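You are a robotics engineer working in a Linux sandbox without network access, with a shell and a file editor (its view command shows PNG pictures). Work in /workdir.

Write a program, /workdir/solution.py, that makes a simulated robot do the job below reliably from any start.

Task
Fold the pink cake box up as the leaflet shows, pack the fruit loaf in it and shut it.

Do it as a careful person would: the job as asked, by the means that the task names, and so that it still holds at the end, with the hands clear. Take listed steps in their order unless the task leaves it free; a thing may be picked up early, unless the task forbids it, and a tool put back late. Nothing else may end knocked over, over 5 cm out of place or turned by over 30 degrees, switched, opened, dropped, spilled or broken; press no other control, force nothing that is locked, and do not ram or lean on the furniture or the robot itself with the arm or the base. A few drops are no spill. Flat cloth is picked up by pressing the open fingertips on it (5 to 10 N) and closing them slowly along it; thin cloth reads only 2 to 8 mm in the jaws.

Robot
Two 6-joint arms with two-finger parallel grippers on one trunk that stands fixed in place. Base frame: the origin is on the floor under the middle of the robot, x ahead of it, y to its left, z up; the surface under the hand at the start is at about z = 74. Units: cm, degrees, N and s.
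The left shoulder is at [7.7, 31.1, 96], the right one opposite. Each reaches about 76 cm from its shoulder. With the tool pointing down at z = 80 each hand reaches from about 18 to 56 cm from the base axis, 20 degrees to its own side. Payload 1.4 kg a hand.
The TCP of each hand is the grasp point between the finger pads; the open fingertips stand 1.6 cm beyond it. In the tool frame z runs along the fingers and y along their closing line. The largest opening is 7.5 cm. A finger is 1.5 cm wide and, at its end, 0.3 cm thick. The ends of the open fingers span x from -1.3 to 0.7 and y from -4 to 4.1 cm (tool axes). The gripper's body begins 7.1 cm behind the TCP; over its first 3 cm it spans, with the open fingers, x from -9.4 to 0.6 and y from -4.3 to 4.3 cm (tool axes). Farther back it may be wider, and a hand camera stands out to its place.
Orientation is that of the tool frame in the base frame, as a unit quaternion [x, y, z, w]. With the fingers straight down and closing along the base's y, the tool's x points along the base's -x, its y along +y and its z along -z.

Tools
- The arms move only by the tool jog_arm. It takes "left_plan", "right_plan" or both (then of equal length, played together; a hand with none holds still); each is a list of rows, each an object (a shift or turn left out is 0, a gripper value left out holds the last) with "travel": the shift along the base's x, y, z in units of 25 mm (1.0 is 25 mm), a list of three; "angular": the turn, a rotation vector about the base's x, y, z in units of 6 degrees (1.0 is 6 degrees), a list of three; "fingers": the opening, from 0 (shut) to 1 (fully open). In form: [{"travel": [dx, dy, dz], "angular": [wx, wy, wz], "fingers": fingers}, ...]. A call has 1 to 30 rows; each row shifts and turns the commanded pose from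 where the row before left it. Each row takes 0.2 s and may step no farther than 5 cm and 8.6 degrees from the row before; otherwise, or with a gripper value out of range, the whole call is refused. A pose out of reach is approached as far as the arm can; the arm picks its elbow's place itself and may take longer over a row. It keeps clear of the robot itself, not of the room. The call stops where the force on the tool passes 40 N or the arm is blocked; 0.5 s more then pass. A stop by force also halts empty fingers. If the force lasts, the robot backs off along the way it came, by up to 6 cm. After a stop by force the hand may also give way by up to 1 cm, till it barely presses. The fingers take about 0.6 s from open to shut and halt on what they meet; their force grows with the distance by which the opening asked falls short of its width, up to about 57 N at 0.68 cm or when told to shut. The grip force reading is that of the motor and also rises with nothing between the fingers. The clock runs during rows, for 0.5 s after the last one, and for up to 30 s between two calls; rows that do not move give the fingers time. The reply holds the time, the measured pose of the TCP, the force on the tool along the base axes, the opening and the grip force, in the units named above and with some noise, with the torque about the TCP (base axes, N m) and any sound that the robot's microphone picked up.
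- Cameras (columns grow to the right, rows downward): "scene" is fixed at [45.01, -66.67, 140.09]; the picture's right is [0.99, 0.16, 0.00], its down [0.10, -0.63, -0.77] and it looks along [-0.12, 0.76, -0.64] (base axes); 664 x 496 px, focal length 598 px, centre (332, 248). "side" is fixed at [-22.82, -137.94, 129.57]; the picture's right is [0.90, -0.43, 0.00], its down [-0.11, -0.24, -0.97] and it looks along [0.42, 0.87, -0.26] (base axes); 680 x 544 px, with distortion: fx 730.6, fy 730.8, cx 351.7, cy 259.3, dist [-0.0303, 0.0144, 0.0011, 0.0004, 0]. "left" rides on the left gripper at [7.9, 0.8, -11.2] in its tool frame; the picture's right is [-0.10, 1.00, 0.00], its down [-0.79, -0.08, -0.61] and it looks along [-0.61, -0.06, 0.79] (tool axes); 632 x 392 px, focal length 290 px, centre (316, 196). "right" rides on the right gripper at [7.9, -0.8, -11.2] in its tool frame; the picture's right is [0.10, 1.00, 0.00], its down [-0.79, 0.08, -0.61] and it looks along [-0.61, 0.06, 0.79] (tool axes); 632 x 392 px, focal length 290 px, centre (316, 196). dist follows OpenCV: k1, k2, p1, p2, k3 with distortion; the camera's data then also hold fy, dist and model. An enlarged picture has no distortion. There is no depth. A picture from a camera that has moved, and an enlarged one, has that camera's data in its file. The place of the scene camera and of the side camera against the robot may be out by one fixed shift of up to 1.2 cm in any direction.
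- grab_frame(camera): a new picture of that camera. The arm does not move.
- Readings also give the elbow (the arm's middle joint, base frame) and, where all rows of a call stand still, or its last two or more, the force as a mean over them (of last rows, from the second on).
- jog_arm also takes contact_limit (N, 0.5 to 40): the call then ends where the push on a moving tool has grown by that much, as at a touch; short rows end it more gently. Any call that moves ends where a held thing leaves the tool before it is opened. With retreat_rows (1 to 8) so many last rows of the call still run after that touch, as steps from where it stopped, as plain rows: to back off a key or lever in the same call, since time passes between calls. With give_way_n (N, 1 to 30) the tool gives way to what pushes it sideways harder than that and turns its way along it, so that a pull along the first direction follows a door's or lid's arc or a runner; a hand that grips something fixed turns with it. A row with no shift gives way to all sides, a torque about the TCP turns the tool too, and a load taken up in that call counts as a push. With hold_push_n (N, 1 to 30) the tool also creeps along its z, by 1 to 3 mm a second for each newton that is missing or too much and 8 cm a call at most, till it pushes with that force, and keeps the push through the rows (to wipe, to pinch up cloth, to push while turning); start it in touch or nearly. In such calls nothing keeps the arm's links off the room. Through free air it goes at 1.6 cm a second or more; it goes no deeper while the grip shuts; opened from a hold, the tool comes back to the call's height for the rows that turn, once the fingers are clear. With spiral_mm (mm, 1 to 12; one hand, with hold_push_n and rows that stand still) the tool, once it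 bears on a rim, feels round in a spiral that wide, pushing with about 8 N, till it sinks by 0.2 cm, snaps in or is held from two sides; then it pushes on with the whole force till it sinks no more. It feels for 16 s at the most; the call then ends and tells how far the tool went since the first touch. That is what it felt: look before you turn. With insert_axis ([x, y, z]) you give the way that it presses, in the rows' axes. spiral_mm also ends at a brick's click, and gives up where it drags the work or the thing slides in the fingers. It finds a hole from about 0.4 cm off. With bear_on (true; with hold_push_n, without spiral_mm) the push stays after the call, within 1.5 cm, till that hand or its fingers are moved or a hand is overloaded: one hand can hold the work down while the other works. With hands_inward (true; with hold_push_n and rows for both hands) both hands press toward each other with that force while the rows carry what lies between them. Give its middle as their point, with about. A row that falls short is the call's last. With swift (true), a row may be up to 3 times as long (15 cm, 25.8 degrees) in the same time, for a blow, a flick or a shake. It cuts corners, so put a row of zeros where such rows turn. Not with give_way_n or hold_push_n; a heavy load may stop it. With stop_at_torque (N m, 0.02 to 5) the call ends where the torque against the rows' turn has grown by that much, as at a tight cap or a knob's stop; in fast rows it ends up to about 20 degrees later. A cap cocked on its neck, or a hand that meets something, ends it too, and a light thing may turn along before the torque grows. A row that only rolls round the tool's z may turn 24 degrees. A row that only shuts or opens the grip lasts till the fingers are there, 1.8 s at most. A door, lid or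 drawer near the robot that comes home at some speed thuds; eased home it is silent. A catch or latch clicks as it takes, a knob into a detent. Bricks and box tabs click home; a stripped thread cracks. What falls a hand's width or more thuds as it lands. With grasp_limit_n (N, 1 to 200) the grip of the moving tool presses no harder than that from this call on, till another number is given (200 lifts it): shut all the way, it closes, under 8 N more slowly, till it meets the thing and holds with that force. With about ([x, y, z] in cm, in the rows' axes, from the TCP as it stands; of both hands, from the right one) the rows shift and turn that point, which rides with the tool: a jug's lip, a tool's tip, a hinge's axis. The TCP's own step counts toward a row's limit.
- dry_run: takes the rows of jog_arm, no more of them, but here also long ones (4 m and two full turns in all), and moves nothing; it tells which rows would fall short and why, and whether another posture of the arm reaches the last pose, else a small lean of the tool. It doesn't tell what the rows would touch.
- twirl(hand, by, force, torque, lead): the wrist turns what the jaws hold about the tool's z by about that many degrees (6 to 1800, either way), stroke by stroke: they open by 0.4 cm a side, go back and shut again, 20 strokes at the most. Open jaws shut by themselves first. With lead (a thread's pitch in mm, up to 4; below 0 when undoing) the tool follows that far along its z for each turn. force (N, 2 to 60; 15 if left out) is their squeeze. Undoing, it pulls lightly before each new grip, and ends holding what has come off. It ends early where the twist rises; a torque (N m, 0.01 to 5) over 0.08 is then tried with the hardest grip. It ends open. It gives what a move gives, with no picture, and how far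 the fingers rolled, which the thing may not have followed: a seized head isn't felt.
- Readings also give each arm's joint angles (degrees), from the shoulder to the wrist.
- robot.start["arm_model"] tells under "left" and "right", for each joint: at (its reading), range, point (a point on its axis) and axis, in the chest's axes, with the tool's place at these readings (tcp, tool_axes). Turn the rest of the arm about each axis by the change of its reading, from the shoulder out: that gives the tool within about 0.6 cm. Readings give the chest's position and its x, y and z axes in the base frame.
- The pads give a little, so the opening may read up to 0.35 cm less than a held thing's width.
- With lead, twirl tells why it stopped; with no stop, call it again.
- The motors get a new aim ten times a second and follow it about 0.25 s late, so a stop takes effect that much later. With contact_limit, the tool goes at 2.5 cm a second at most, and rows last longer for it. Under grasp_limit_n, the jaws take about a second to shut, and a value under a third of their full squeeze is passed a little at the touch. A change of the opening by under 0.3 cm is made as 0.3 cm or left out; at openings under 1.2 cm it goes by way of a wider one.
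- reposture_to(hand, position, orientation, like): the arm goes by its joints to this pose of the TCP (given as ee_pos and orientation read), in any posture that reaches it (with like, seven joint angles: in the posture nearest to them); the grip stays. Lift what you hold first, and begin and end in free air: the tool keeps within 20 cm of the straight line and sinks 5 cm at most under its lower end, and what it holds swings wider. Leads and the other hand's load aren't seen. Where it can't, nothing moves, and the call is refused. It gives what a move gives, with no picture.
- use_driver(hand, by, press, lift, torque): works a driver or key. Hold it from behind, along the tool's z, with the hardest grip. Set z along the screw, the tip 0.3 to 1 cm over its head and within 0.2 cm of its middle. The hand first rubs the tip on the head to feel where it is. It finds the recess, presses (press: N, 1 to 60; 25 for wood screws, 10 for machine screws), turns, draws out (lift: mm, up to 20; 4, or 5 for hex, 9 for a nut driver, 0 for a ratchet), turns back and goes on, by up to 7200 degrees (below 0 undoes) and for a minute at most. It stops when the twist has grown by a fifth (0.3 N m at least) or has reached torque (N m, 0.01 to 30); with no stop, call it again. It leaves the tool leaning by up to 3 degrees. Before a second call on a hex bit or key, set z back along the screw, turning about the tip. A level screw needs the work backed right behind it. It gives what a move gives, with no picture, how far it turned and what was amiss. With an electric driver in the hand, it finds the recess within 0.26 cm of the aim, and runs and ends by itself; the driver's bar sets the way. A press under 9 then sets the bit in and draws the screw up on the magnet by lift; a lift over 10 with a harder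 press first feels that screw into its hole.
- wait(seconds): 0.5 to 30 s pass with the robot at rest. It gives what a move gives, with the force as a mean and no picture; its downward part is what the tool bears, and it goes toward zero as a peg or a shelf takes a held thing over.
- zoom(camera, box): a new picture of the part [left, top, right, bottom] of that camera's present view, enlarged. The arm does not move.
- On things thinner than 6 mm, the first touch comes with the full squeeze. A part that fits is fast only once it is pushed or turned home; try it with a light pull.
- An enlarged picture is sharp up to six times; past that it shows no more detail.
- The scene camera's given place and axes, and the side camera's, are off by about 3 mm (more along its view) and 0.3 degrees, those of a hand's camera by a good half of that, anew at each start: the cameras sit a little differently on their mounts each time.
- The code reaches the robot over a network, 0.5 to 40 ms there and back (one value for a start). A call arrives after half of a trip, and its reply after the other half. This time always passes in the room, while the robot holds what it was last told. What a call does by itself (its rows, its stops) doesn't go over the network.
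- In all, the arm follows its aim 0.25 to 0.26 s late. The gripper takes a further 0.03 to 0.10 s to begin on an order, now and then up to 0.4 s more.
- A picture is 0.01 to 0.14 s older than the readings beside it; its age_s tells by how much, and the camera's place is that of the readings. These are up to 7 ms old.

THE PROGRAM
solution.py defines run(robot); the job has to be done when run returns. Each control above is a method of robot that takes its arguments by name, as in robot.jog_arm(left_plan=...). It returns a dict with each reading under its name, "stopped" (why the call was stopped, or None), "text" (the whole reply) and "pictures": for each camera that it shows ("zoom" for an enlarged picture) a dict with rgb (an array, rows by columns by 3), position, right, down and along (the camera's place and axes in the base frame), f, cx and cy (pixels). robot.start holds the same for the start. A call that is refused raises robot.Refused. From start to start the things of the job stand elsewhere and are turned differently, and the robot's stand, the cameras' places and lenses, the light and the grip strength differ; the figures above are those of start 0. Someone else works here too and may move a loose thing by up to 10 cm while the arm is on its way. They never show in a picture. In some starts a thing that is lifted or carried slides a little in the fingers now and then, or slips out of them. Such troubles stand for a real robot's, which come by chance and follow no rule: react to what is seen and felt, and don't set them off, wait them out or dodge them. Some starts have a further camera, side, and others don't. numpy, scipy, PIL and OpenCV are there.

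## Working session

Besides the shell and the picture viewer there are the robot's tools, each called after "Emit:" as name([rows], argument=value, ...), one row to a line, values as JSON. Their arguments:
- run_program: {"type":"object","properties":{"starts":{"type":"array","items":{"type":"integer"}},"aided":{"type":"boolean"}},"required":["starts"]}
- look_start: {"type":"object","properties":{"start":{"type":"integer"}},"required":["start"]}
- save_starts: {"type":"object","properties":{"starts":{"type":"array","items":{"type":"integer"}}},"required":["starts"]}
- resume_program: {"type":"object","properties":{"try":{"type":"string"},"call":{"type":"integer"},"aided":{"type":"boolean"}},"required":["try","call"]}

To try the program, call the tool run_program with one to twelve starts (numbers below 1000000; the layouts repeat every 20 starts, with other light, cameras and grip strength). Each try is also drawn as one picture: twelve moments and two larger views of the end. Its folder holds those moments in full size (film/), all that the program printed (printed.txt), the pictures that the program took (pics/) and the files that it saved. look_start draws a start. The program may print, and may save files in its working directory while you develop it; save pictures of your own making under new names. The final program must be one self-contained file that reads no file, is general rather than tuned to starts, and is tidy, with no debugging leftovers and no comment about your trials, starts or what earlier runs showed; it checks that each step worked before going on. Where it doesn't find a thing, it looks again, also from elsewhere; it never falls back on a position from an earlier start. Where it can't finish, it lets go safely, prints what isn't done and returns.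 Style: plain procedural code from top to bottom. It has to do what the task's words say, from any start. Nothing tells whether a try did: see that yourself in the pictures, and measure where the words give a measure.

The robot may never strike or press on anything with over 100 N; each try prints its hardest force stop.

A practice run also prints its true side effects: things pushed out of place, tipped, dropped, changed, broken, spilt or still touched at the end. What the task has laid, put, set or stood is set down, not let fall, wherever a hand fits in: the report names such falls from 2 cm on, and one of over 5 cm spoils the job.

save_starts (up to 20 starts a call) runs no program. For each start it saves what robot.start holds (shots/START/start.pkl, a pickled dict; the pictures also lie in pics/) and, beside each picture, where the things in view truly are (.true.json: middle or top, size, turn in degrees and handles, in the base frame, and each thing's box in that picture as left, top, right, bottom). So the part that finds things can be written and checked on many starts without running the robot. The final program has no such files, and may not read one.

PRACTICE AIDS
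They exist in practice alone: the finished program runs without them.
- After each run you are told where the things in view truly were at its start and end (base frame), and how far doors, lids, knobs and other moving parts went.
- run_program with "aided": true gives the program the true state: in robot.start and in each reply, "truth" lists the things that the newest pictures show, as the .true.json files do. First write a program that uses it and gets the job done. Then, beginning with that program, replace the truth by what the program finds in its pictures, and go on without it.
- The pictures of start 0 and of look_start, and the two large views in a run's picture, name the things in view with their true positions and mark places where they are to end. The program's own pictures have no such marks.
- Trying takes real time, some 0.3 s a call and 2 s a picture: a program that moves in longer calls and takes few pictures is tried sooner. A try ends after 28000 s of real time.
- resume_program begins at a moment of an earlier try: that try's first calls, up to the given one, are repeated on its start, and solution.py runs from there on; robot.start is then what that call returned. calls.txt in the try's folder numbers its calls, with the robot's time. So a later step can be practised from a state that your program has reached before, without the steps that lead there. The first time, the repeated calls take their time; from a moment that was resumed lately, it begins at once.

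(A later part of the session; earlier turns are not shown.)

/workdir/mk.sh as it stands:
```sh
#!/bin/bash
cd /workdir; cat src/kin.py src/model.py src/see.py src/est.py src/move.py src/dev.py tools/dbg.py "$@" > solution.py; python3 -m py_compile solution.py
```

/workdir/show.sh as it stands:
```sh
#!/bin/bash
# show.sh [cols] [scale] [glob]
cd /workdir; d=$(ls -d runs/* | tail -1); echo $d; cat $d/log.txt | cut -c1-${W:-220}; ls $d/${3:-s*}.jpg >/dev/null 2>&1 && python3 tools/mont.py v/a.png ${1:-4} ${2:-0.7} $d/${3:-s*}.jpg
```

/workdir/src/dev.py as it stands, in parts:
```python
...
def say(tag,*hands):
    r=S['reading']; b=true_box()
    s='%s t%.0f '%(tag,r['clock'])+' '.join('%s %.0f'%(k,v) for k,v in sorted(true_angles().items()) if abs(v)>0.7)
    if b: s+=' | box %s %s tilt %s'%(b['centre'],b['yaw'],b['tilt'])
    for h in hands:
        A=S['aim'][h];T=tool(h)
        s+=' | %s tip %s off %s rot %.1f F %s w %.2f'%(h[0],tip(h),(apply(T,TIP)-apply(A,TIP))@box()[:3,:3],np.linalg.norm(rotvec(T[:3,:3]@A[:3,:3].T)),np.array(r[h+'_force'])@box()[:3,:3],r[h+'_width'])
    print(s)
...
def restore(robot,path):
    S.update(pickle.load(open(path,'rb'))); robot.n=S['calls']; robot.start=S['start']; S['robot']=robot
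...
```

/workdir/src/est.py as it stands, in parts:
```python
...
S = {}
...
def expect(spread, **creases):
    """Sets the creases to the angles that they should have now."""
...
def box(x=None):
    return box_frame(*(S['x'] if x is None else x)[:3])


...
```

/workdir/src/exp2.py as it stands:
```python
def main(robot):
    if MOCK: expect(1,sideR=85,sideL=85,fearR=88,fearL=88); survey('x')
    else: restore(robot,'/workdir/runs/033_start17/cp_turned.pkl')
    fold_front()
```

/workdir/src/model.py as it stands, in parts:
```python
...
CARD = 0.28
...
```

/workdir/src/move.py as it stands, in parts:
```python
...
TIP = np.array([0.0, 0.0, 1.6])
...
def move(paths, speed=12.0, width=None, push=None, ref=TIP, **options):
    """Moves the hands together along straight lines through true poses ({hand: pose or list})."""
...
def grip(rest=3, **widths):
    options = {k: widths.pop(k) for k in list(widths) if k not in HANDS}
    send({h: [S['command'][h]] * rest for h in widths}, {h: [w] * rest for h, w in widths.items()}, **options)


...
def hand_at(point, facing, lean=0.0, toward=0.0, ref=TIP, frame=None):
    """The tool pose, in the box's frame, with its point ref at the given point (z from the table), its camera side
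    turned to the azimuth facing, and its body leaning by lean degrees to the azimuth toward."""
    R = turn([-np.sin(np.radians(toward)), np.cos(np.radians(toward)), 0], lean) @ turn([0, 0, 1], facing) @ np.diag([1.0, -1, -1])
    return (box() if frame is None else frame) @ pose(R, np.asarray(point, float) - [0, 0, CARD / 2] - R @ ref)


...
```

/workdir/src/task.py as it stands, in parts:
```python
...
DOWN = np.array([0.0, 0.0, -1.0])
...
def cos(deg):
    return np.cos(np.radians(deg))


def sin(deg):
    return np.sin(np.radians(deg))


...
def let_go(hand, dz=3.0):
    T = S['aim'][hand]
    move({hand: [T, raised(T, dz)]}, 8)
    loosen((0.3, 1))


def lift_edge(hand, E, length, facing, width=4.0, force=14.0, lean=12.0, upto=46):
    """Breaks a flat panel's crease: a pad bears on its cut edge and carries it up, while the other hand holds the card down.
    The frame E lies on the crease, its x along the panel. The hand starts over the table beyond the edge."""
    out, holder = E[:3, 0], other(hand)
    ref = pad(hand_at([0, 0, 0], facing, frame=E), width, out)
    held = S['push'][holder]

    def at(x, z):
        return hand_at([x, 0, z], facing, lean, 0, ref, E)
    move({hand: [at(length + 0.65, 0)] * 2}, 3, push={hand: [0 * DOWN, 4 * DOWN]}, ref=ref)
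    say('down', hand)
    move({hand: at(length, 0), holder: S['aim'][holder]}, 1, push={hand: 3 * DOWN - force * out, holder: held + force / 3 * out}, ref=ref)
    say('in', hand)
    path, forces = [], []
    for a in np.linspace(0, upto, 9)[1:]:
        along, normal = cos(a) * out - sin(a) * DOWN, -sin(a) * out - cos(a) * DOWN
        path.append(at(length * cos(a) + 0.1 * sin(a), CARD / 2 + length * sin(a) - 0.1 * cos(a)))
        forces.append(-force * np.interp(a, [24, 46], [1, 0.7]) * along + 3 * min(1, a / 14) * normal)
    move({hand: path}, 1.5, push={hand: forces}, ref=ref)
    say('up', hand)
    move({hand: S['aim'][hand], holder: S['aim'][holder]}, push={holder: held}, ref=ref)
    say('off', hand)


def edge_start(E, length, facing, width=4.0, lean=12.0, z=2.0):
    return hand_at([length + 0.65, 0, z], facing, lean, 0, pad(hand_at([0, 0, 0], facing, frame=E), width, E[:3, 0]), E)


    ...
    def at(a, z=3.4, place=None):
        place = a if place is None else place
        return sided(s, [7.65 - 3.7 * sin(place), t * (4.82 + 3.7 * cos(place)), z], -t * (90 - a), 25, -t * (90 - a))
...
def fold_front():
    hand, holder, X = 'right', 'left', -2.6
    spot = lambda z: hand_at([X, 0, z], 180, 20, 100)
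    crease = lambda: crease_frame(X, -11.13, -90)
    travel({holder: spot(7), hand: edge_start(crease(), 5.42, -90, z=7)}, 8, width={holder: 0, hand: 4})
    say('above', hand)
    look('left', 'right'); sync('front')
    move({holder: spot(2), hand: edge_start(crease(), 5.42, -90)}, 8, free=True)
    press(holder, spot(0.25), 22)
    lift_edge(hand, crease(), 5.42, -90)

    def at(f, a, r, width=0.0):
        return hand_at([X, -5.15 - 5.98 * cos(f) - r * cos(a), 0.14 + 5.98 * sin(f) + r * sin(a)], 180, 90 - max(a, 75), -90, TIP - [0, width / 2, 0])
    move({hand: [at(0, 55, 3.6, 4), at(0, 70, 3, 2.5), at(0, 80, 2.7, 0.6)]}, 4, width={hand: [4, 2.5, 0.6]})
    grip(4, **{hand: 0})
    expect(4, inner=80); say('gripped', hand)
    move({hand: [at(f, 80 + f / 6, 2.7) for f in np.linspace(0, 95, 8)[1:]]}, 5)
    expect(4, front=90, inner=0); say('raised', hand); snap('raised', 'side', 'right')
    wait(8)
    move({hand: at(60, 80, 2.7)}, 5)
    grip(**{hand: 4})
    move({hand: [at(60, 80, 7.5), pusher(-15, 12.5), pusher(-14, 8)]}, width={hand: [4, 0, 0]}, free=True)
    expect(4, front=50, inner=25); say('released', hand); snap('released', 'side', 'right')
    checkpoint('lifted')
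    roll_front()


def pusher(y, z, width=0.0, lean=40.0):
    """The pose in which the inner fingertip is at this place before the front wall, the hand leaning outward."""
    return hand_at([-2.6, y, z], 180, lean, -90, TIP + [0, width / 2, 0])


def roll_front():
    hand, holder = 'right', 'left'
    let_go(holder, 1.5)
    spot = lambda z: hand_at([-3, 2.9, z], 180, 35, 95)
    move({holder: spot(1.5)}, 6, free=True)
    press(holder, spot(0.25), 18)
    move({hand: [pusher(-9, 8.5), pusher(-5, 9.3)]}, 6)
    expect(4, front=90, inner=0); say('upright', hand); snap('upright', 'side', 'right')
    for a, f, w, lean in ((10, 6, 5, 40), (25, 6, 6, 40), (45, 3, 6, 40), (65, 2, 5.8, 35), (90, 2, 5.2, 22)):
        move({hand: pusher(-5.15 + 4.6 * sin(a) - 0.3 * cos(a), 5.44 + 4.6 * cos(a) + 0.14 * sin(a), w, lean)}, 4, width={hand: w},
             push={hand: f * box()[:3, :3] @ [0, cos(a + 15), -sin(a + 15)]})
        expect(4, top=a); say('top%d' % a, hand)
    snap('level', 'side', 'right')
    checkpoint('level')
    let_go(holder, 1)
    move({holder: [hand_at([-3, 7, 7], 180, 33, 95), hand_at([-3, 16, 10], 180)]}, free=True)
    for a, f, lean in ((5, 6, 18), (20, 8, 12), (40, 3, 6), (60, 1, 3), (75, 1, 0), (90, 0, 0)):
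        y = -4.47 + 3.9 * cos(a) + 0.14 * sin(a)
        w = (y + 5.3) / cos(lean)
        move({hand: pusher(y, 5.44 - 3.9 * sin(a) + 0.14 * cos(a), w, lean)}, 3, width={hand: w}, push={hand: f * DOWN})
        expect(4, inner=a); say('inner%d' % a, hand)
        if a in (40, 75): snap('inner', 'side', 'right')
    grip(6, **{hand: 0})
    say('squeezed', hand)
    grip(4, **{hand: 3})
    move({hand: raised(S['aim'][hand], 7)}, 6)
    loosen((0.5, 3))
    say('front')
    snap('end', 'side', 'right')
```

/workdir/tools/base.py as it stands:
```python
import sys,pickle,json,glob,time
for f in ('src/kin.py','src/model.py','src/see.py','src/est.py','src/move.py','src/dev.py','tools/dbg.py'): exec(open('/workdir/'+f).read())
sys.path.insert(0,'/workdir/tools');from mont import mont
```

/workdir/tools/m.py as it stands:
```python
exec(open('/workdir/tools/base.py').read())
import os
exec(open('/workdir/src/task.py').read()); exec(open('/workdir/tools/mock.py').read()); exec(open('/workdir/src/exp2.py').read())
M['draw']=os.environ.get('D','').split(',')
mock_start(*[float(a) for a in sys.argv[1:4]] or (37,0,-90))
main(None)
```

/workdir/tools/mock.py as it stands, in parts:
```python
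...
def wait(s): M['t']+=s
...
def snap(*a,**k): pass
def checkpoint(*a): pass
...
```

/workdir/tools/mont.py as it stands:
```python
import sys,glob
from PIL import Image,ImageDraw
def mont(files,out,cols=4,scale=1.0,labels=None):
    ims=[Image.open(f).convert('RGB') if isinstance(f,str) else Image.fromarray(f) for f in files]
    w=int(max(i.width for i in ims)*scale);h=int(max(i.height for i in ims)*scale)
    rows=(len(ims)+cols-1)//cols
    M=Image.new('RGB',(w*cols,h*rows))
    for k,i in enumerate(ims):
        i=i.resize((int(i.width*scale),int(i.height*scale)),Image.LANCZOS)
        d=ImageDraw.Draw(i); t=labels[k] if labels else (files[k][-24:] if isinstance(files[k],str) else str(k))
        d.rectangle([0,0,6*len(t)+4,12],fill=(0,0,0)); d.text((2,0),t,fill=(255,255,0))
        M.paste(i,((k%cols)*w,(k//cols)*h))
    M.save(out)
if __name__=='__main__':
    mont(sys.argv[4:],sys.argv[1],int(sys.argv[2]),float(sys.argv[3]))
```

```bash
cd /workdir; python3 - <<'E'
s=open('src/task.py').read()
a=s.index("    path, forces = [], []\n    for a in np.linspace(0, upto"); b=s.index('def edge_start(')
s=s[:a]+'''    path, forces = [], []
    for a in np.linspace(0, 36, 7)[1:]:
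        along, normal = cos(a) * out - sin(a) * DOWN, -sin(a) * out - cos(a) * DOWN
        path.append(at(length * cos(a) + 0.1 * sin(a), CARD / 2 + length * sin(a) - 0.1 * cos(a)))
        forces.append(-force * np.interp(a, [24, 36], [1, 0.85]) * along + 3 * min(1, a / 14) * normal)
    move({hand: path}, 1.5, push={hand: forces}, ref=ref)
    say('up', hand)
    move({hand: at(0.65 * length, 0.58 * length)}, 1.5, push={hand: -8 * out}, ref=ref)
    say('on', hand)
    move({hand: at(0.3, 0.55 * length), holder: S['aim'][holder]}, 3, push={hand: -3 * out, holder: held}, ref=ref)
    say('off', hand)


'''+s[b:]
s=s.replace(", lean=12.0, upto=46):",", lean=12.0):")
s=s.replace("move({hand: [at(0, 55, 3.6, 4), at(0, 70, 3, 2.5), at(0, 80, 2.7, 0.6)]}, 4, width={hand: [4, 2.5, 0.6]})","move({hand: at(0, 87, 2.9, 0.6)}, 3, width={hand: 0.6}, push={hand: 2 * box()[:3, 1]})")
s=s.replace("move({hand: [at(f, 80 + f / 6, 2.7) for f in np.linspace(0, 95, 8)[1:]]}, 5)","move({hand: [at(f, 87 + f / 9, 2.9) for f in np.linspace(0, 95, 8)[1:]]}, 5)")
s=s.replace("move({hand: at(60, 80, 2.7)}, 5)","move({hand: at(60, 87, 2.9)}, 5)").replace("[at(60, 80, 7.5), pusher","[at(60, 87, 7.5), pusher")
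open('src/task.py','w').write(s)
E
sed -i "s/; survey('x')/; travel({'left':over(36,15,12),'right':over(36,-15,12)})/" src/exp2.py
python3 tools/m.py 38 -3 0 | cut -c1-220 | head -14; ./mk.sh src/task.py src/exp2.py
```

```text
above        t8  | 
down         t14  | lf+1/base -0.1
in           t15  | lf+1/base -0.1, rf-1/inner -0.0
up           t18  | lf+1/base -0.1
on           t20  | lf+1/base -0.1
off          t22  | lf+1/base -0.1
gripped      t23  | lf+1/base -0.1, rf-1/inner -0.2
raised       t27 hands 1.0 cyl/rail; arms -1.4 lwrist/hand; Carms 2.0 lwrist/hand; | lf+1/base -0.1, rf-1/inner 0.1
released     t39 hands 1.9 cyl/rail; arms -0.3 lwrist/hand; Carms 3.0 lwrist/hand; | lf+1/base -0.1
upright      t48  | lf+1/base -0.1, rf+1/inner -0.3
top10        t49  | lf+1/base -0.1, rf+1/inner -0.0
top25        t50  | lf+1/base -0.1, rf+1/inner 0.0
top45        t52  | lf+1/base -0.1, rf+1/inner 0.1
top65        t53  | lf+1/base -0.1, rf+1/inner 0.0
```

Emit:
resume_program(try="033_start17", call=112, aided=true)

```text
start 17: the program ran to its end; ended at 261 s after 20 calls; force stops 0; side effects: cake box is still touched; picture: runs/035_start17/film.png
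truly, at the start (base frame, cm): pink cake box middle [37.4, 1.9, 74.1], turned -100.0 degrees; fruit loaf middle [40.1, -21.6, 75.5], turned -105.0 degrees; pink cake box inside top [37.5, 1.9, 74.3], turned -100.0 degrees; pink cake box right side middle [35.6, -8.2, 74.1], turned to -0.0 degrees (shut 90.0, open 0.0); pink cake box right back ear middle [43.2, -9.6, 74.1], turned to 0.0 degrees (shut 90.0, open 0.0); pink cake box right front ear middle [27.9, -6.8, 74.1], turned to -0.0 degrees (shut 90.0, open 0.0); pink cake box right lid wing middle [50.9, -9.6, 74.1], turned to 0.0 degrees (shut 90.0, open 0.0); cake box leaflet middle [65.9, 44.6, 87.3], turned -92.0 degrees; pink cake box back wall middle [45.1, 0.5, 74.1], turned to -0.0 degrees (shut 90.0, open 0.0); pink cake box front wall middle [29.7, 3.3, 74.1], turned to -0.0 degrees (shut 90.0, open 0.0); pink cake box lid middle [52.3, -0.7, 74.1], turned to -0.0 degrees (shut 90.0, open 0.0); pink cake box wall top middle [26.7, 3.8, 74.1], turned to -0.0 degrees (shut 90.0, open 0.0); pink cake box inner wall middle [23.8, 4.4, 74.1], turned to -0.0 degrees (shut 90.0, open 0.0); pink cake box lid flap middle [59.0, -1.9, 74.1], turned to -0.0 degrees (shut 90.0, open 0.0); pink cake box left front ear middle [31.6, 13.4, 74.1], turned to -0.0 degrees (shut 90.0, open 0.0); pink cake box left side middle [39.2, 12.1, 74.1], turned to -0.0 degrees (shut 90.0, open 0.0)
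truly, at the end (base frame, cm): pink cake box middle [38.2, -3.5, 74.1], turned 0.0 degrees; fruit loaf middle [39.5, -25.3, 75.5], turned -151.0 degrees; pink cake box inside top [38.2, -3.3, 74.3], turned 0.0 degrees; pink cake box left side middle [30.3, -3.5, 76.8], turned to 84.7 degrees (shut 90.0, open 0.0); pink cake box left front ear middle [33.2, -8.4, 77.1], turned to 88.6 degrees (shut 90.0, open 0.0); pink cake box back wall middle [38.3, 4.3, 74.2], turned to 0.0 degrees (shut 90.0, open 0.0); pink cake box left back ear middle [30.3, 4.3, 76.8], turned to -1.7 degrees (shut 90.0, open 0.0); pink cake box front wall middle [38.2, -11.3, 74.2], turned to 0.0 degrees (shut 90.0, open 0.0); pink cake box right front ear middle [43.2, -8.4, 77.0], turned to 88.5 degrees (shut 90.0, open 0.0); pink cake box right side middle [46.1, -3.6, 76.8], turned to 85.1 degrees (shut 90.0, open 0.0); pink cake box wall top middle [38.2, -14.3, 74.2], turned to 1.7 degrees (shut 90.0, open 0.0); pink cake box right back ear middle [46.4, 4.2, 76.8], turned to -5.1 degrees (shut 90.0, open 0.0); pink cake box inner wall middle [38.2, -17.3, 74.4], turned to 2.7 degrees (shut 90.0, open 0.0); pink cake box lid middle [38.3, 11.6, 74.2], turned to -0.0 degrees (shut 90.0, open 0.0); pink cake box left lid wing middle [29.3, 11.9, 74.2], turned to 0.2 degrees (shut 90.0, open 0.0); pink cake box right lid wing middle [47.3, 11.8, 74.2], turned to 0.0 degrees (shut 90.0, open 0.0)
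truly, parts that move: pink cake box right side turns from 90 (shut) to 0 (open) degrees: -0 at the start, -0 to 85.3 on the way, 85.1 at the end; pink cake box right back ear turns from 90 (shut) to 0 (open) degrees: 0 at the start, -5.2 to 0 on the way, -5.1 at the end; pink cake box right front ear turns from 90 (shut) to 0 (open) degrees: -0 at the start, -0 to 88.5 on the way, 88.5 at the end; pink cake box right lid wing turns from 90 (shut) to 0 (open) degrees: 0 at the start, 0 to 0 on the way, 0 at the end; pink cake box back wall turns from 90 (shut) to 0 (open) degrees: -0 at the start, -0 to -0 on the way, 0 at the end; pink cake box front wall turns from 90 (shut) to 0 (open) degrees: -0 at the start, -0 to 0.3 on the way, 0 at the end; pink cake box lid turns from 90 (shut) to 0 (open) degrees: -0 at the start, -0 to -0 on the way, -0 at the end; pink cake box wall top turns from 90 (shut) to 0 (open) degrees: -0 at the start, -0 to 15.7 on the way, 1.7 at the end
```

```bash
cd /workdir; W=250 ./show.sh 4 0.7 | sed 's/bearL -*[0-9]* //; s/bearR -*[0-9]* //'
```

```text
runs/035_start17
above t230 fearL 89 fearR 88 sideL 85 sideR 85 | box [38.2, -3.6, 74.2] 0.0 tilt 0 | r tip [ -1.93 -15.12   7.44] off [0.67 0.12 0.02] rot 0.4 F [0.3 1.2 2.6] w 3.90
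  est front: box [ 0.01 -0.12 -0.58] 
down t237 fearL 89 fearR 88 sideL 85 sideR 85 | box [38.2, -3.6, 74.1] 0.0 tilt 0 | r tip [ -2.13 -15.18   0.39] off [ 0.47  0.06 -0.02] rot 0.3 F [2.48 1.53 9.3 ] w 3.87
in t238 fearL 89 fearR 88 sideL 85 sideR 85 | box [38.2, -3.6, 74.1] 0.0 tilt 0 | r tip [ -2.02 -13.94   0.53] off [0.58 0.66 0.11] rot 2.0 F [  0.06 -15.9    8.7 ] w 4.02
up t241 fearL 89 fearR 88 inner 16 sideL 85 sideR 85 top 16 | box [38.2, -3.6, 74.1] 0.0 tilt 0 | r tip [ -2.02 -13.26   3.5 ] off [ 0.58  0.35 -0.16] rot 2.0 F [  1.32 -12.39   0.2 ] w 3.98
on t243 fearL 89 fearR 88 inner 16 sideL 85 sideR 85 top 15 | box [38.2, -3.6, 74.1] 0.0 tilt 0 | r tip [ -2.03 -13.26   3.37] off [ 0.57 -0.57 -0.18] rot 1.8 F [ -5.27 -12.65   3.8 ] w 3.98
off t245 fearL 89 fearR 88 inner 16 sideL 85 sideR 85 top 15 | box [38.2, -3.5, 74.1] 0.0 tilt 0 | r tip [ -2.09 -13.24   3.06] off [ 0.51 -3.77 -0.34] rot 8.2 F [ -3.27 -13.13   3.6 ] w 3.98
gripped t248 fearL 89 fearR 88 inner 3 sideL 85 sideR 85 top 2 | box [38.2, -3.5, 74.1] 0.0 tilt 0 | r tip [ -3.65 -10.9    2.96] off [-1.05  0.08 -0.09] rot 2.2 F [-4.09 -1.44  0.8 ] w 0.00
raised t251 fearL 89 fearR 88 inner 3 sideL 85 sideR 85 top 2 | box [38.2, -3.5, 74.1] 0.0 tilt 0 | r tip [-3.3  -6.03  9.32] off [-0.7  -1.78  0.35] rot 3.4 F [-6.52 -7.97 -1.6 ] w 0.00
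Traceback (most recent call last):
  File "solution.py", line 721, in run
    try: main(Counted(robot))
         ~~~~^^^^^^^^^^^^^^^^
  File "solution.py", line 1028, in main
    fold_front()
    ~~~~~~~~~~^^
  File "solution.py", line 983, in fold_front
    move({hand: at(60, 87, 2.9)}, 5)
    ~~~~^^^^^^^^^^^^^^^^^^^^^^^^^^^^
  File "solution.py", line 584, in move
    follow(goals, widths, strains, **options)
    ~~~~~~^^^^^^^^^^^^^^^^^^^^^^^^^^^^^^^^^^^
  File "solution.py", line 553, in follow
    send(commands, widths, **options)
    ~~~~^^^^^^^^^^^^^^^^^^^^^^^^^^^^^
  File "solution.py", line 709, in send
    _send(commands,widths,**o)
    ~~~~~^^^^^^^^^^^^^^^^^^^^^
  File "solution.py", line 532, in send
    raise Failed(trouble)
<run_path>.Failed: stopped in row 3 (left hand): the arm was blocked (forearm on the other arm); the commanded pose is now the measured one
```

```bash
cd /workdir; python3 - <<'E'
s=open('src/task.py').read()
a=s.index("    path, forces = [], []\n    for a in np.linspace(0, 36"); b=s.index('def edge_start(')
s=s[:a]+'''    path, forces = [], []
    for a in np.linspace(0, 66, 12)[1:]:
        along, normal = cos(a) * out - sin(a) * DOWN, -sin(a) * out - cos(a) * DOWN
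        path.append(at(length * cos(a) + 0.1 * sin(a), CARD / 2 + length * sin(a) - 0.1 * cos(a)))
        forces.append(-force * np.interp(a, [24, 66], [1, 0.6]) * along + 3 * min(1, a / 14) * normal)
    move({hand: path}, 1.5, push={hand: forces}, ref=ref)
    say('up', hand)
    move({hand: at(length, length), holder: S['aim'][holder]}, push={holder: held}, ref=ref)
    say('off', hand)


'''+s[b:]
a=s.index("    def at(f, a, r, width=0.0):"); b=s.index("    checkpoint('lifted')")
s=s[:a]+'''    def at(f, a, r, width=0.0):
        return hand_at([X, -5.15 - 5.75 * cos(f) - r * cos(a), 0.14 + 5.75 * sin(f) + r * sin(a)], 180, 90 - max(a, 58), -90, TIP - [0, width / 2, 0])
    move({hand: [at(0, 30, 9, 4), at(0, 4, 7.5, 4)]}, 8, free=True)
    move({hand: [at(0, 8, 4.2, 4), at(0, 30, 3.6, 4), at(0, 55, 3.3, 3), at(0, 68, 3.2, 1), at(0, 68, 3.2)]}, 4, width={hand: [4, 4, 3, 1, 0]},
         push={hand: 2 * box()[:3, 1]})
    grip(3, **{hand: 0})
    expect(4, inner=40, top=30); say('gripped', hand)
    move({hand: [at(f, 68, 3.2) for f in np.linspace(0, 72, 7)[1:]]}, 5)
    expect(4, front=72, inner=0, top=0); say('raised', hand); snap('raised', 'side', 'right')
    wait(3)
    move({hand: at(40, 58, 3.2)}, 5)
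    grip(**{hand: 3})
    move({hand: [at(40, 58, 7.5), pusher(-18, 8), pusher(-17, 4)]}, width={hand: [3, 0, 0]}, free=True)
    expect(4, front=35, inner=15); say('released', hand); snap('released', 'side', 'right')
'''+s[b:]
s=s.replace("move({hand: [pusher(-9, 8.5), pusher(-5, 9.3)]}, 6)","move({hand: [pusher(-5.15 - r * cos(a), r * sin(a)) for a, r in ((28, 8.5), (50, 8.5), (70, 9), (90, 9.3))]}, 6)")
open('src/task.py','w').write(s)
E
python3 tools/m.py 38 -3 0 | cut -c1-220 | head -14; ./mk.sh src/task.py src/exp2.py
```

```text
above        t8  | 
down         t14  | lf+1/base -0.1
in           t15  | lf+1/base -0.1, rf-1/inner -0.0
up           t20  | lf+1/base -0.1
off          t22  | lf+1/base -0.1
gripped      t27  | lf+1/base -0.1, rf+1/inner -0.3
raised       t30  | lf+1/base -0.1, rf+1/inner -0.5
released     t37  | lf+1/base -0.1
upright      t46  | lf+1/base -0.1, rf+1/inner -0.2
top10        t48  | lf+1/base -0.1, rf+1/inner -0.0
top25        t49  | lf+1/base -0.1, rf+1/inner 0.0
top45        t50  | lf+1/base -0.1, rf+1/inner 0.1
top65        t51  | lf+1/base -0.1, rf+1/inner 0.0
top90        t52  | lf+1/base -0.1, rf-1/front -0.0, rf+1/inner -0.0, rf-1/fearL 0.1
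```

Emit:
resume_program(try="033_start17", call=112, aided=true)

```text
start 17: the program ran to its end; ended at 290 s after 46 calls; force stops 0; side effects: cake box front is still touched; cake box inner is still touched; picture: runs/036_start17/film.png
truly, at the start (base frame, cm): pink cake box middle [37.4, 1.9, 74.1], turned -100.0 degrees; fruit loaf middle [40.1, -21.6, 75.5], turned -105.0 degrees; pink cake box inside top [37.5, 1.9, 74.3], turned -100.0 degrees; pink cake box right side middle [35.6, -8.2, 74.1], turned to -0.0 degrees (shut 90.0, open 0.0); pink cake box right back ear middle [43.2, -9.6, 74.1], turned to 0.0 degrees (shut 90.0, open 0.0); pink cake box right front ear middle [27.9, -6.8, 74.1], turned to -0.0 degrees (shut 90.0, open 0.0); pink cake box right lid wing middle [50.9, -9.6, 74.1], turned to 0.0 degrees (shut 90.0, open 0.0); cake box leaflet middle [65.9, 44.6, 87.3], turned -92.0 degrees; pink cake box back wall middle [45.1, 0.5, 74.1], turned to -0.0 degrees (shut 90.0, open 0.0); pink cake box front wall middle [29.7, 3.3, 74.1], turned to -0.0 degrees (shut 90.0, open 0.0); pink cake box lid middle [52.3, -0.7, 74.1], turned to -0.0 degrees (shut 90.0, open 0.0); pink cake box wall top middle [26.7, 3.8, 74.1], turned to -0.0 degrees (shut 90.0, open 0.0); pink cake box inner wall middle [23.8, 4.4, 74.1], turned to -0.0 degrees (shut 90.0, open 0.0); pink cake box lid flap middle [59.0, -1.9, 74.1], turned to -0.0 degrees (shut 90.0, open 0.0); pink cake box left front ear middle [31.6, 13.4, 74.1], turned to -0.0 degrees (shut 90.0, open 0.0); pink cake box left side middle [39.2, 12.1, 74.1], turned to -0.0 degrees (shut 90.0, open 0.0)
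truly, at the end (base frame, cm): pink cake box middle [38.3, -3.4, 74.2], turned -1.0 degrees; fruit loaf middle [39.7, -25.3, 75.5], turned -151.0 degrees; pink cake box inside top [38.3, -3.3, 74.3], turned -1.0 degrees; pink cake box left front ear middle [33.3, -8.2, 77.0], turned to 89.5 degrees (shut 90.0, open 0.0); pink cake box inner wall middle [38.2, -7.0, 77.7], turned to 113.5 degrees (shut 90.0, open 0.0); pink cake box front wall middle [38.2, -8.6, 76.8], turned to 89.4 degrees (shut 90.0, open 0.0); pink cake box wall top middle [38.2, -8.4, 79.7], turned to 37.8 degrees (shut 90.0, open 0.0); pink cake box left side middle [30.5, -3.3, 76.8], turned to 85.9 degrees (shut 90.0, open 0.0); pink cake box right front ear middle [43.1, -8.4, 77.0], turned to 89.5 degrees (shut 90.0, open 0.0); pink cake box right side middle [46.1, -3.6, 76.8], turned to 86.0 degrees (shut 90.0, open 0.0); pink cake box lid middle [38.5, 11.7, 74.2], turned to -0.0 degrees (shut 90.0, open 0.0); pink cake box back wall middle [38.4, 4.4, 74.2], turned to 0.0 degrees (shut 90.0, open 0.0); pink cake box left back ear middle [30.5, 4.4, 76.8], turned to -1.7 degrees (shut 90.0, open 0.0); pink cake box left lid wing middle [29.5, 12.1, 74.2], turned to 0.2 degrees (shut 90.0, open 0.0); pink cake box lid flap middle [38.6, 18.5, 74.2], turned to 0.0 degrees (shut 90.0, open 0.0); pink cake box right back ear middle [46.5, 4.2, 76.8], turned to -5.1 degrees (shut 90.0, open 0.0)
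truly, parts that move: pink cake box right side turns from 90 (shut) to 0 (open) degrees: -0 at the start, -0 to 86 on the way, 86 at the end; pink cake box right back ear turns from 90 (shut) to 0 (open) degrees: 0 at the start, -5.2 to 0 on the way, -5.1 at the end; pink cake box right front ear turns from 90 (shut) to 0 (open) degrees: -0 at the start, -0 to 92 on the way, 89.5 at the end; pink cake box right lid wing turns from 90 (shut) to 0 (open) degrees: 0 at the start, 0 to 0 on the way, 0 at the end; pink cake box back wall turns from 90 (shut) to 0 (open) degrees: -0 at the start, -0 to -0 on the way, 0 at the end; pink cake box front wall turns from 90 (shut) to 0 (open) degrees: -0 at the start, -0 to 90.6 on the way, 89.4 at the end; pink cake box lid turns from 90 (shut) to 0 (open) degrees: -0 at the start, -0 to -0 on the way, -0 at the end; pink cake box wall top turns from 90 (shut) to 0 (open) degrees: -0 at the start, -0 to 37.8 on the way, 37.8 at the end
```

```bash
cd /workdir; W=250 ./show.sh 4 0.7 | sed 's/bearL -*[0-9]* //; s/bearR -*[0-9]* //'
```

```text
runs/036_start17
above t230 fearL 89 fearR 88 sideL 85 sideR 85 | box [38.2, -3.6, 74.2] 0.0 tilt 0 | r tip [ -1.94 -15.14   7.48] off [0.66 0.1  0.07] rot 0.6 F [0.2 1.2 2.6] w 3.90
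  est front: box [ 0.02 -0.11 -0.59] 
down t237 fearL 89 fearR 88 sideL 85 sideR 85 | box [38.2, -3.6, 74.1] 0.0 tilt 0 | r tip [ -2.15 -15.16   0.39] off [ 0.45  0.08 -0.02] rot 0.5 F [0.78 1.61 8.2 ] w 3.87
in t238 fearL 89 fearR 88 sideL 85 sideR 85 | box [38.2, -3.6, 74.1] 0.0 tilt 0 | r tip [ -2.04 -13.95   0.53] off [0.56 0.64 0.11] rot 2.0 F [ -1.24 -15.31   8.4 ] w 4.02
up t244 fearL 89 fearR 88 inner 38 sideL 85 sideR 85 top 16 | box [38.2, -3.6, 74.1] 0.0 tilt 0 | r tip [ -2.09 -11.97   5.04] off [ 0.51 -0.5  -0.43] rot 1.7 F [ 0.68 -8.09  1.1 ] w 3.94
off t245 fearL 89 fearR 88 inner 14 sideL 85 sideR 85 top 2 | box [38.2, -3.6, 74.1] 0.0 tilt 0 | r tip [ -2.66 -14.73   5.91] off [-0.06 -0.13  0.08] rot 0.3 F [ 3.4   0.33 -0.4 ] w 3.90
gripped t251 fearL 89 fearR 88 front 11 inner 39 sideL 85 sideR 85 top 16 | box [38.2, -3.6, 74.1] 0.0 tilt 0 | r tip [ -2.86 -11.47   3.03] off [-0.26  0.63 -0.08] rot 2.1 F [-1.79 -0.62  2.  ] w 0.19
raised t254 fearL 89 fearR 88 front 56 inner 12 sideL 85 sideR 85 top 3 | box [38.2, -3.6, 74.1] 0.0 tilt 0 | r tip [-2.93 -8.77  6.84] off [-0.33 -0.65 -1.73] rot 2.5 F [ -0.59  -0.61 -10.3 ] w 0.19
released t263 fearL 89 fearR 88 front 29 inner 16 sideL 85 sideR 85 top 4 | box [38.2, -3.6, 74.1] 0.0 tilt 0 | r tip [ -2.84 -16.86   3.44] off [-0.24  0.14 -0.56] rot 0.7 F [ 0.71 -1.39  2.2 ] w 0.00
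CHECKPOINT lifted call 136
upright t273 fearL 89 fearR 88 front 76 inner 23 sideL 85 sideR 85 top 8 | box [38.2, -3.6, 74.1] 0.0 tilt 0 | r tip [-2.94 -5.53  8.93] off [-0.34 -0.38 -0.37] rot 1.1 F [ 0.92 -2.39 -2.  ] w 0.00
top10 t275 fearL 89 fearR 89 front 84 inner 25 sideL 85 sideR 85 top 9 | box [38.2, -3.6, 74.1] 0.0 tilt 0 | r tip [-2.77 -5.45  8.51] off [-0.17  1.11  0.12] rot 2.3 F [-0.39 -0.6   2.4 ] w 5.04
top25 t276 fearL 89 fearR 89 front 87 inner 28 sideL 85 sideR 85 top 11 | box [38.2, -3.6, 74.1] 0.0 tilt 0 | r tip [-2.71 -4.92  7.73] off [-0.11  0.86 -0.01] rot 2.2 F [-0.88 -2.31  3.1 ] w 6.02
top45 t277 fearL 91 fearR 91 front 90 inner 32 sideL 85 sideR 85 top 13 | box [38.2, -3.6, 74.1] 0.0 tilt 0 | r tip [-2.65 -4.12  7.01] off [-0.05  0.29  0.15] rot 1.0 F [-2.09 -1.02  4.6 ] w 6.02
top65 t278 fearL 91 fearR 91 front 90 inner 46 sideL 85 sideR 85 top 20 | box [38.2, -3.6, 74.1] 0.0 tilt 0 | r tip [-2.76 -3.43  5.99] off [-0.16  0.06  0.14] rot 1.0 F [-2.98 -1.53  3.5 ] w 5.73
top90 t280 fearL 92 fearR 92 front 91 inner 64 sideL 85 sideR 85 top 33 | box [38.2, -3.6, 74.1] 0.0 tilt 0 | r tip [-2.77 -3.11  4.6 ] off [-0.17 -0.15 -0.01] rot 0.5 F [-3.58 -2.24  3.5 ] w 5.14
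CHECKPOINT level call 150
inner5 t286 fearL 92 fearR 92 front 91 inner 80 sideL 85 sideR 85 top 36 | box [38.2, -3.6, 74.1] 0.0 tilt 0 | r tip [-2.85 -3.41  3.57] off [-0.25 -0.47 -0.9 ] rot 1.1 F [-3.68 -2.34  3.5 ] w 5.14
inner20 t287 fearL 90 fearR 90 front 89 inner 98 sideL 85 sideR 85 top 36 | box [38.2, -3.6, 74.1] 0.0 tilt 0 | r tip [-3.03 -3.23  2.25] off [-0.43 -0.21 -1.5 ] rot 1.1 F [-2.88 -2.33  2.8 ] w 4.62
inner40 t288 fearL 89 fearR 89 front 89 inner 103 sideL 85 sideR 85 top 35 | box [38.2, -3.7, 74.1] 0.0 tilt 0 | r tip [-2.99 -3.36  2.28] off [-0.39 -0.01 -0.56] rot 0.8 F [-3.38 -2.33  2.3 ] w 3.94
File "solution.py", line 988, in fold_front
    roll_front()
    ~~~~~~~~~~^^
  File "solution.py", line 1015, in roll_front
    move({hand: pusher(y, 5.44 - 3.9 * sin(a) + 0.14 * cos(a), w, lean)}, 3, width={hand: w}, push={hand: f * DOWN})
    ~~~~^^^^^^^^^^^^^^^^^^^^^^^^^^^^^^^^^^^^^^^^^^^^^^^^^^^^^^^^^^^^^^^^^^^^^^^^^^^^^^^^^^^^^^^^^^^^^^^^^^^^^^^^^^^^
  File "solution.py", line 584, in move
    follow(goals, widths, strains, **options)
    ~~~~~~^^^^^^^^^^^^^^^^^^^^^^^^^^^^^^^^^^^
  File "solution.py", line 553, in follow
    send(commands, widths, **options)
    ~~~~^^^^^^^^^^^^^^^^^^^^^^^^^^^^^
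  File "solution.py", line 709, in send
    _send(commands,widths,**o)
    ~~~~~^^^^^^^^^^^^^^^^^^^^^
  File "solution.py", line 532, in send
    raise Failed(trouble)
<run_path>.Failed: stopped in row 3 (right hand): the held thing left the tool; the commanded pose is now the measured one
```

View /workdir/v/a.png

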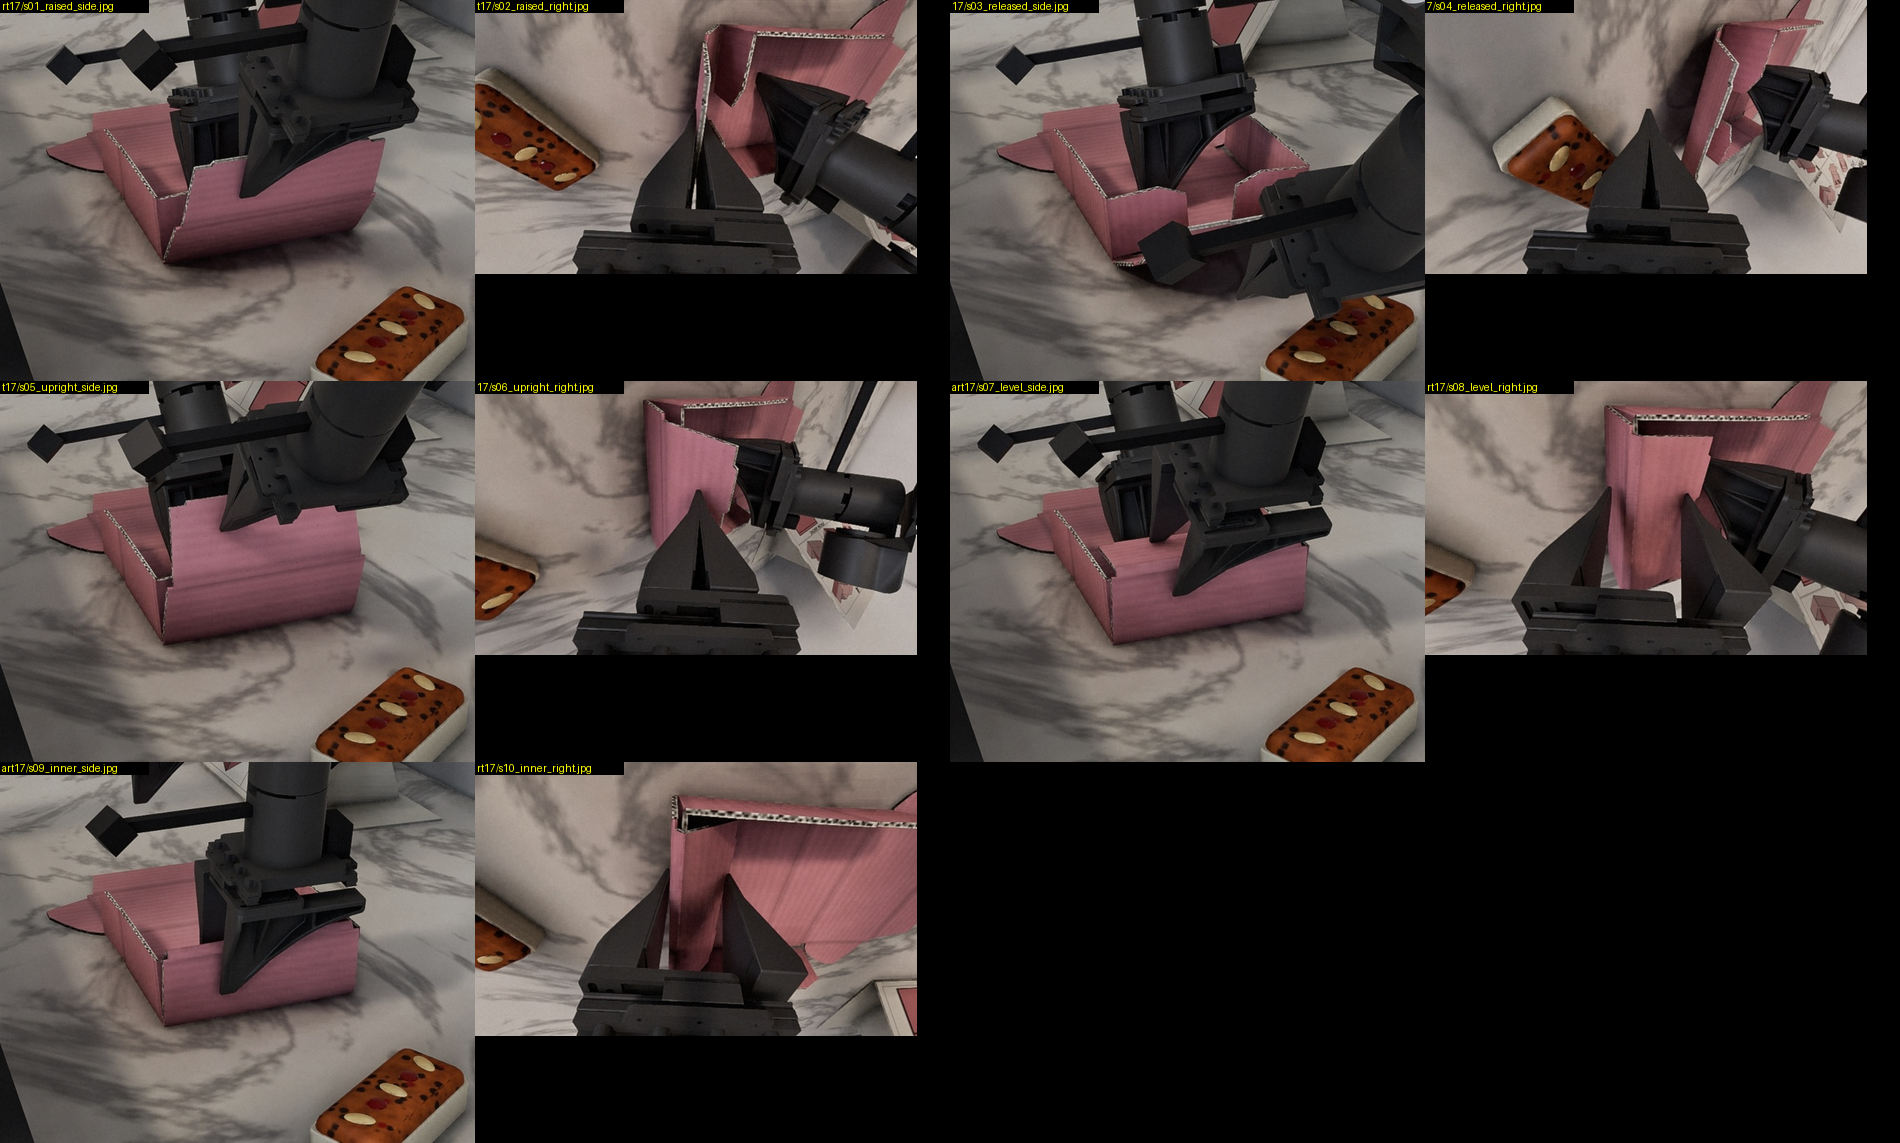

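```bash
cd /workdir
cat runs/036_start17/calls.txt | tail -8 | cut -c1-200
cat > src/exp3.py <<'E'
def main(robot):
    restore(robot,'/workdir/runs/036_start17/cp_level.pkl')
    hand, holder = 'right', 'left'
    let_go(holder, 1)
    move({holder: [hand_at([-3, 7, 7], 180, 33, 95), hand_at([-3, 16, 10], 180)]}, free=True)
    move({hand: [pusher(-0.5, 4.2, 5.2, 12), pusher(-0.5, 2.6, 5.2, 2)]}, 3, push={hand: 3 * DOWN})
    say('lowered',hand)
    move({hand: pusher(-1.2, 2.6, 5.2, 0)}, 3)
    for w in (4,3,2,1.4,1.0,0):
        grip(4, **{hand: w}); say('w%.1f'%w,hand); print([(k,v) for k,v in S['reading'].items() if k not in ('text','truth','pictures') and 'left' not in k and 'chest' not in k][-4:])
    snap('squeezed','side','right')
    print(S['reading']['text'][-600:])
    grip(4, **{hand: 3}); say('opened',hand)
    snap('opened','side','right')
E
./mk.sh src/task.py src/exp3.py
```

```text
151 282.4 s jog_arm
152 284.9 s jog_arm
153 286.0 s jog_arm
154 287.1 s jog_arm
155 288.3 s jog_arm
156 288.3 s zoom
157 288.4 s grab_frame
158 290.2 s jog_arm
```

Emit:
resume_program(try="036_start17", call=150, aided=true)

```text
start 17: the program ran to its end; ended at 290 s after 5 calls; force stops 0; side effects: cake box front is still touched; cake box inner is still touched; picture: runs/037_start17/film.png
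truly, at the start (base frame, cm): pink cake box middle [37.4, 1.9, 74.1], turned -100.0 degrees; fruit loaf middle [40.1, -21.6, 75.5], turned -105.0 degrees; pink cake box inside top [37.5, 1.9, 74.3], turned -100.0 degrees; pink cake box right side middle [35.6, -8.2, 74.1], turned to -0.0 degrees (shut 90.0, open 0.0); pink cake box right back ear middle [43.2, -9.6, 74.1], turned to 0.0 degrees (shut 90.0, open 0.0); pink cake box right front ear middle [27.9, -6.8, 74.1], turned to -0.0 degrees (shut 90.0, open 0.0); pink cake box right lid wing middle [50.9, -9.6, 74.1], turned to 0.0 degrees (shut 90.0, open 0.0); cake box leaflet middle [65.9, 44.6, 87.3], turned -92.0 degrees; pink cake box back wall middle [45.1, 0.5, 74.1], turned to -0.0 degrees (shut 90.0, open 0.0); pink cake box front wall middle [29.7, 3.3, 74.1], turned to -0.0 degrees (shut 90.0, open 0.0); pink cake box lid middle [52.3, -0.7, 74.1], turned to -0.0 degrees (shut 90.0, open 0.0); pink cake box wall top middle [26.7, 3.8, 74.1], turned to -0.0 degrees (shut 90.0, open 0.0); pink cake box inner wall middle [23.8, 4.4, 74.1], turned to -0.0 degrees (shut 90.0, open 0.0); pink cake box lid flap middle [59.0, -1.9, 74.1], turned to -0.0 degrees (shut 90.0, open 0.0); pink cake box left front ear middle [31.6, 13.4, 74.1], turned to -0.0 degrees (shut 90.0, open 0.0); pink cake box left side middle [39.2, 12.1, 74.1], turned to -0.0 degrees (shut 90.0, open 0.0)
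truly, at the end (base frame, cm): pink cake box middle [38.1, -4.4, 75.9], turned 0.0 degrees; fruit loaf middle [39.7, -25.3, 75.5], turned -151.0 degrees; pink cake box inside top [38.1, -4.2, 76.0], turned 0.0 degrees; pink cake box left front ear middle [33.2, -9.3, 78.5], turned to 89.5 degrees (shut 90.0, open 0.0); pink cake box inner wall middle [38.1, -7.8, 79.7], turned to 122.3 degrees (shut 90.0, open 0.0); pink cake box front wall middle [38.1, -9.7, 78.3], turned to 89.3 degrees (shut 90.0, open 0.0); pink cake box wall top middle [38.1, -9.7, 81.3], turned to 18.2 degrees (shut 90.0, open 0.0); pink cake box left side middle [30.3, -4.4, 78.6], turned to 86.4 degrees (shut 90.0, open 0.0); pink cake box right front ear middle [42.9, -9.3, 78.5], turned to 89.5 degrees (shut 90.0, open 0.0); pink cake box lid middle [38.1, 10.8, 76.1], turned to -0.9 degrees (shut 90.0, open 0.0); pink cake box right side middle [45.9, -4.5, 78.5], turned to 86.4 degrees (shut 90.0, open 0.0); pink cake box lid flap middle [38.1, 17.6, 76.0], turned to 0.0 degrees (shut 90.0, open 0.0); pink cake box left lid wing middle [29.1, 11.0, 76.1], turned to 0.2 degrees (shut 90.0, open 0.0); pink cake box back wall middle [38.1, 3.5, 76.1], turned to -1.5 degrees (shut 90.0, open 0.0); pink cake box left back ear middle [30.2, 3.3, 78.8], turned to -1.7 degrees (shut 90.0, open 0.0); pink cake box right lid wing middle [47.1, 11.0, 76.0], turned to 0.0 degrees (shut 90.0, open 0.0)
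truly, parts that move: pink cake box right side turns from 90 (shut) to 0 (open) degrees: -0 at the start, -0 to 86.4 on the way, 86.4 at the end; pink cake box right back ear turns from 90 (shut) to 0 (open) degrees: 0 at the start, -5.2 to 0 on the way, -5.1 at the end; pink cake box right front ear turns from 90 (shut) to 0 (open) degrees: -0 at the start, -0 to 91.8 on the way, 89.5 at the end; pink cake box right lid wing turns from 90 (shut) to 0 (open) degrees: 0 at the start, 0 to 0 on the way, 0 at the end; pink cake box back wall turns from 90 (shut) to 0 (open) degrees: -0 at the start, -1.5 to 1.3 on the way, -1.5 at the end; pink cake box front wall turns from 90 (shut) to 0 (open) degrees: -0 at the start, -0 to 90.6 on the way, 89.3 at the end; pink cake box lid turns from 90 (shut) to 0 (open) degrees: -0 at the start, -0.9 to 0.4 on the way, -0.9 at the end; pink cake box wall top turns from 90 (shut) to 0 (open) degrees: -0 at the start, -0 to 33.1 on the way, 18.2 at the end
```

```bash
cd /workdir; W=250 ./show.sh 4 0.7 | sed 's/bearL -*[0-9]* //; s/bearR -*[0-9]* //'
```

```text
runs/037_start17
lowered t287 fearL 89 fearR 89 front 85 inner 89 sideL 85 sideR 85 top 33 | box [38.2, -3.7, 74.2] 0.0 tilt 0 | r tip [-2.88 -2.94  2.02] off [-0.28  0.16 -0.49] rot 0.6 F [-4.97 -2.65  2.6 ] w 5.15
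:
  File "solution.py", line 721, in run
    try: main(Counted(robot))
         ~~~~^^^^^^^^^^^^^^^^
  File "solution.py", line 1034, in main
    grip(4, **{hand: w}); say('w%.1f'%w,hand); print([(k,v) for k,v in S['reading'].items() if k not in ('text','truth','pictures') and 'left' not in k and 'chest' not in k][-4:])
    ~~~~^^^^^^^^^^^^^^^^
  File "solution.py", line 609, in grip
    send({h: [S['command'][h]] * rest for h in widths}, {h: [w] * rest for h, w in widths.items()}, **options)
    ~~~~^^^^^^^^^^^^^^^^^^^^^^^^^^^^^^^^^^^^^^^^^^^^^^^^^^^^^^^^^^^^^^^^^^^^^^^^^^^^^^^^^^^^^^^^^^^^^^^^^^^^^^
  File "solution.py", line 709, in send
    _send(commands,widths,**o)
    ~~~~~^^^^^^^^^^^^^^^^^^^^^
  File "solution.py", line 532, in send
    raise Failed(trouble)
<run_path>.Failed: stopped in row 4 (right hand): the held thing left the tool; the commanded pose is now the measured one
```

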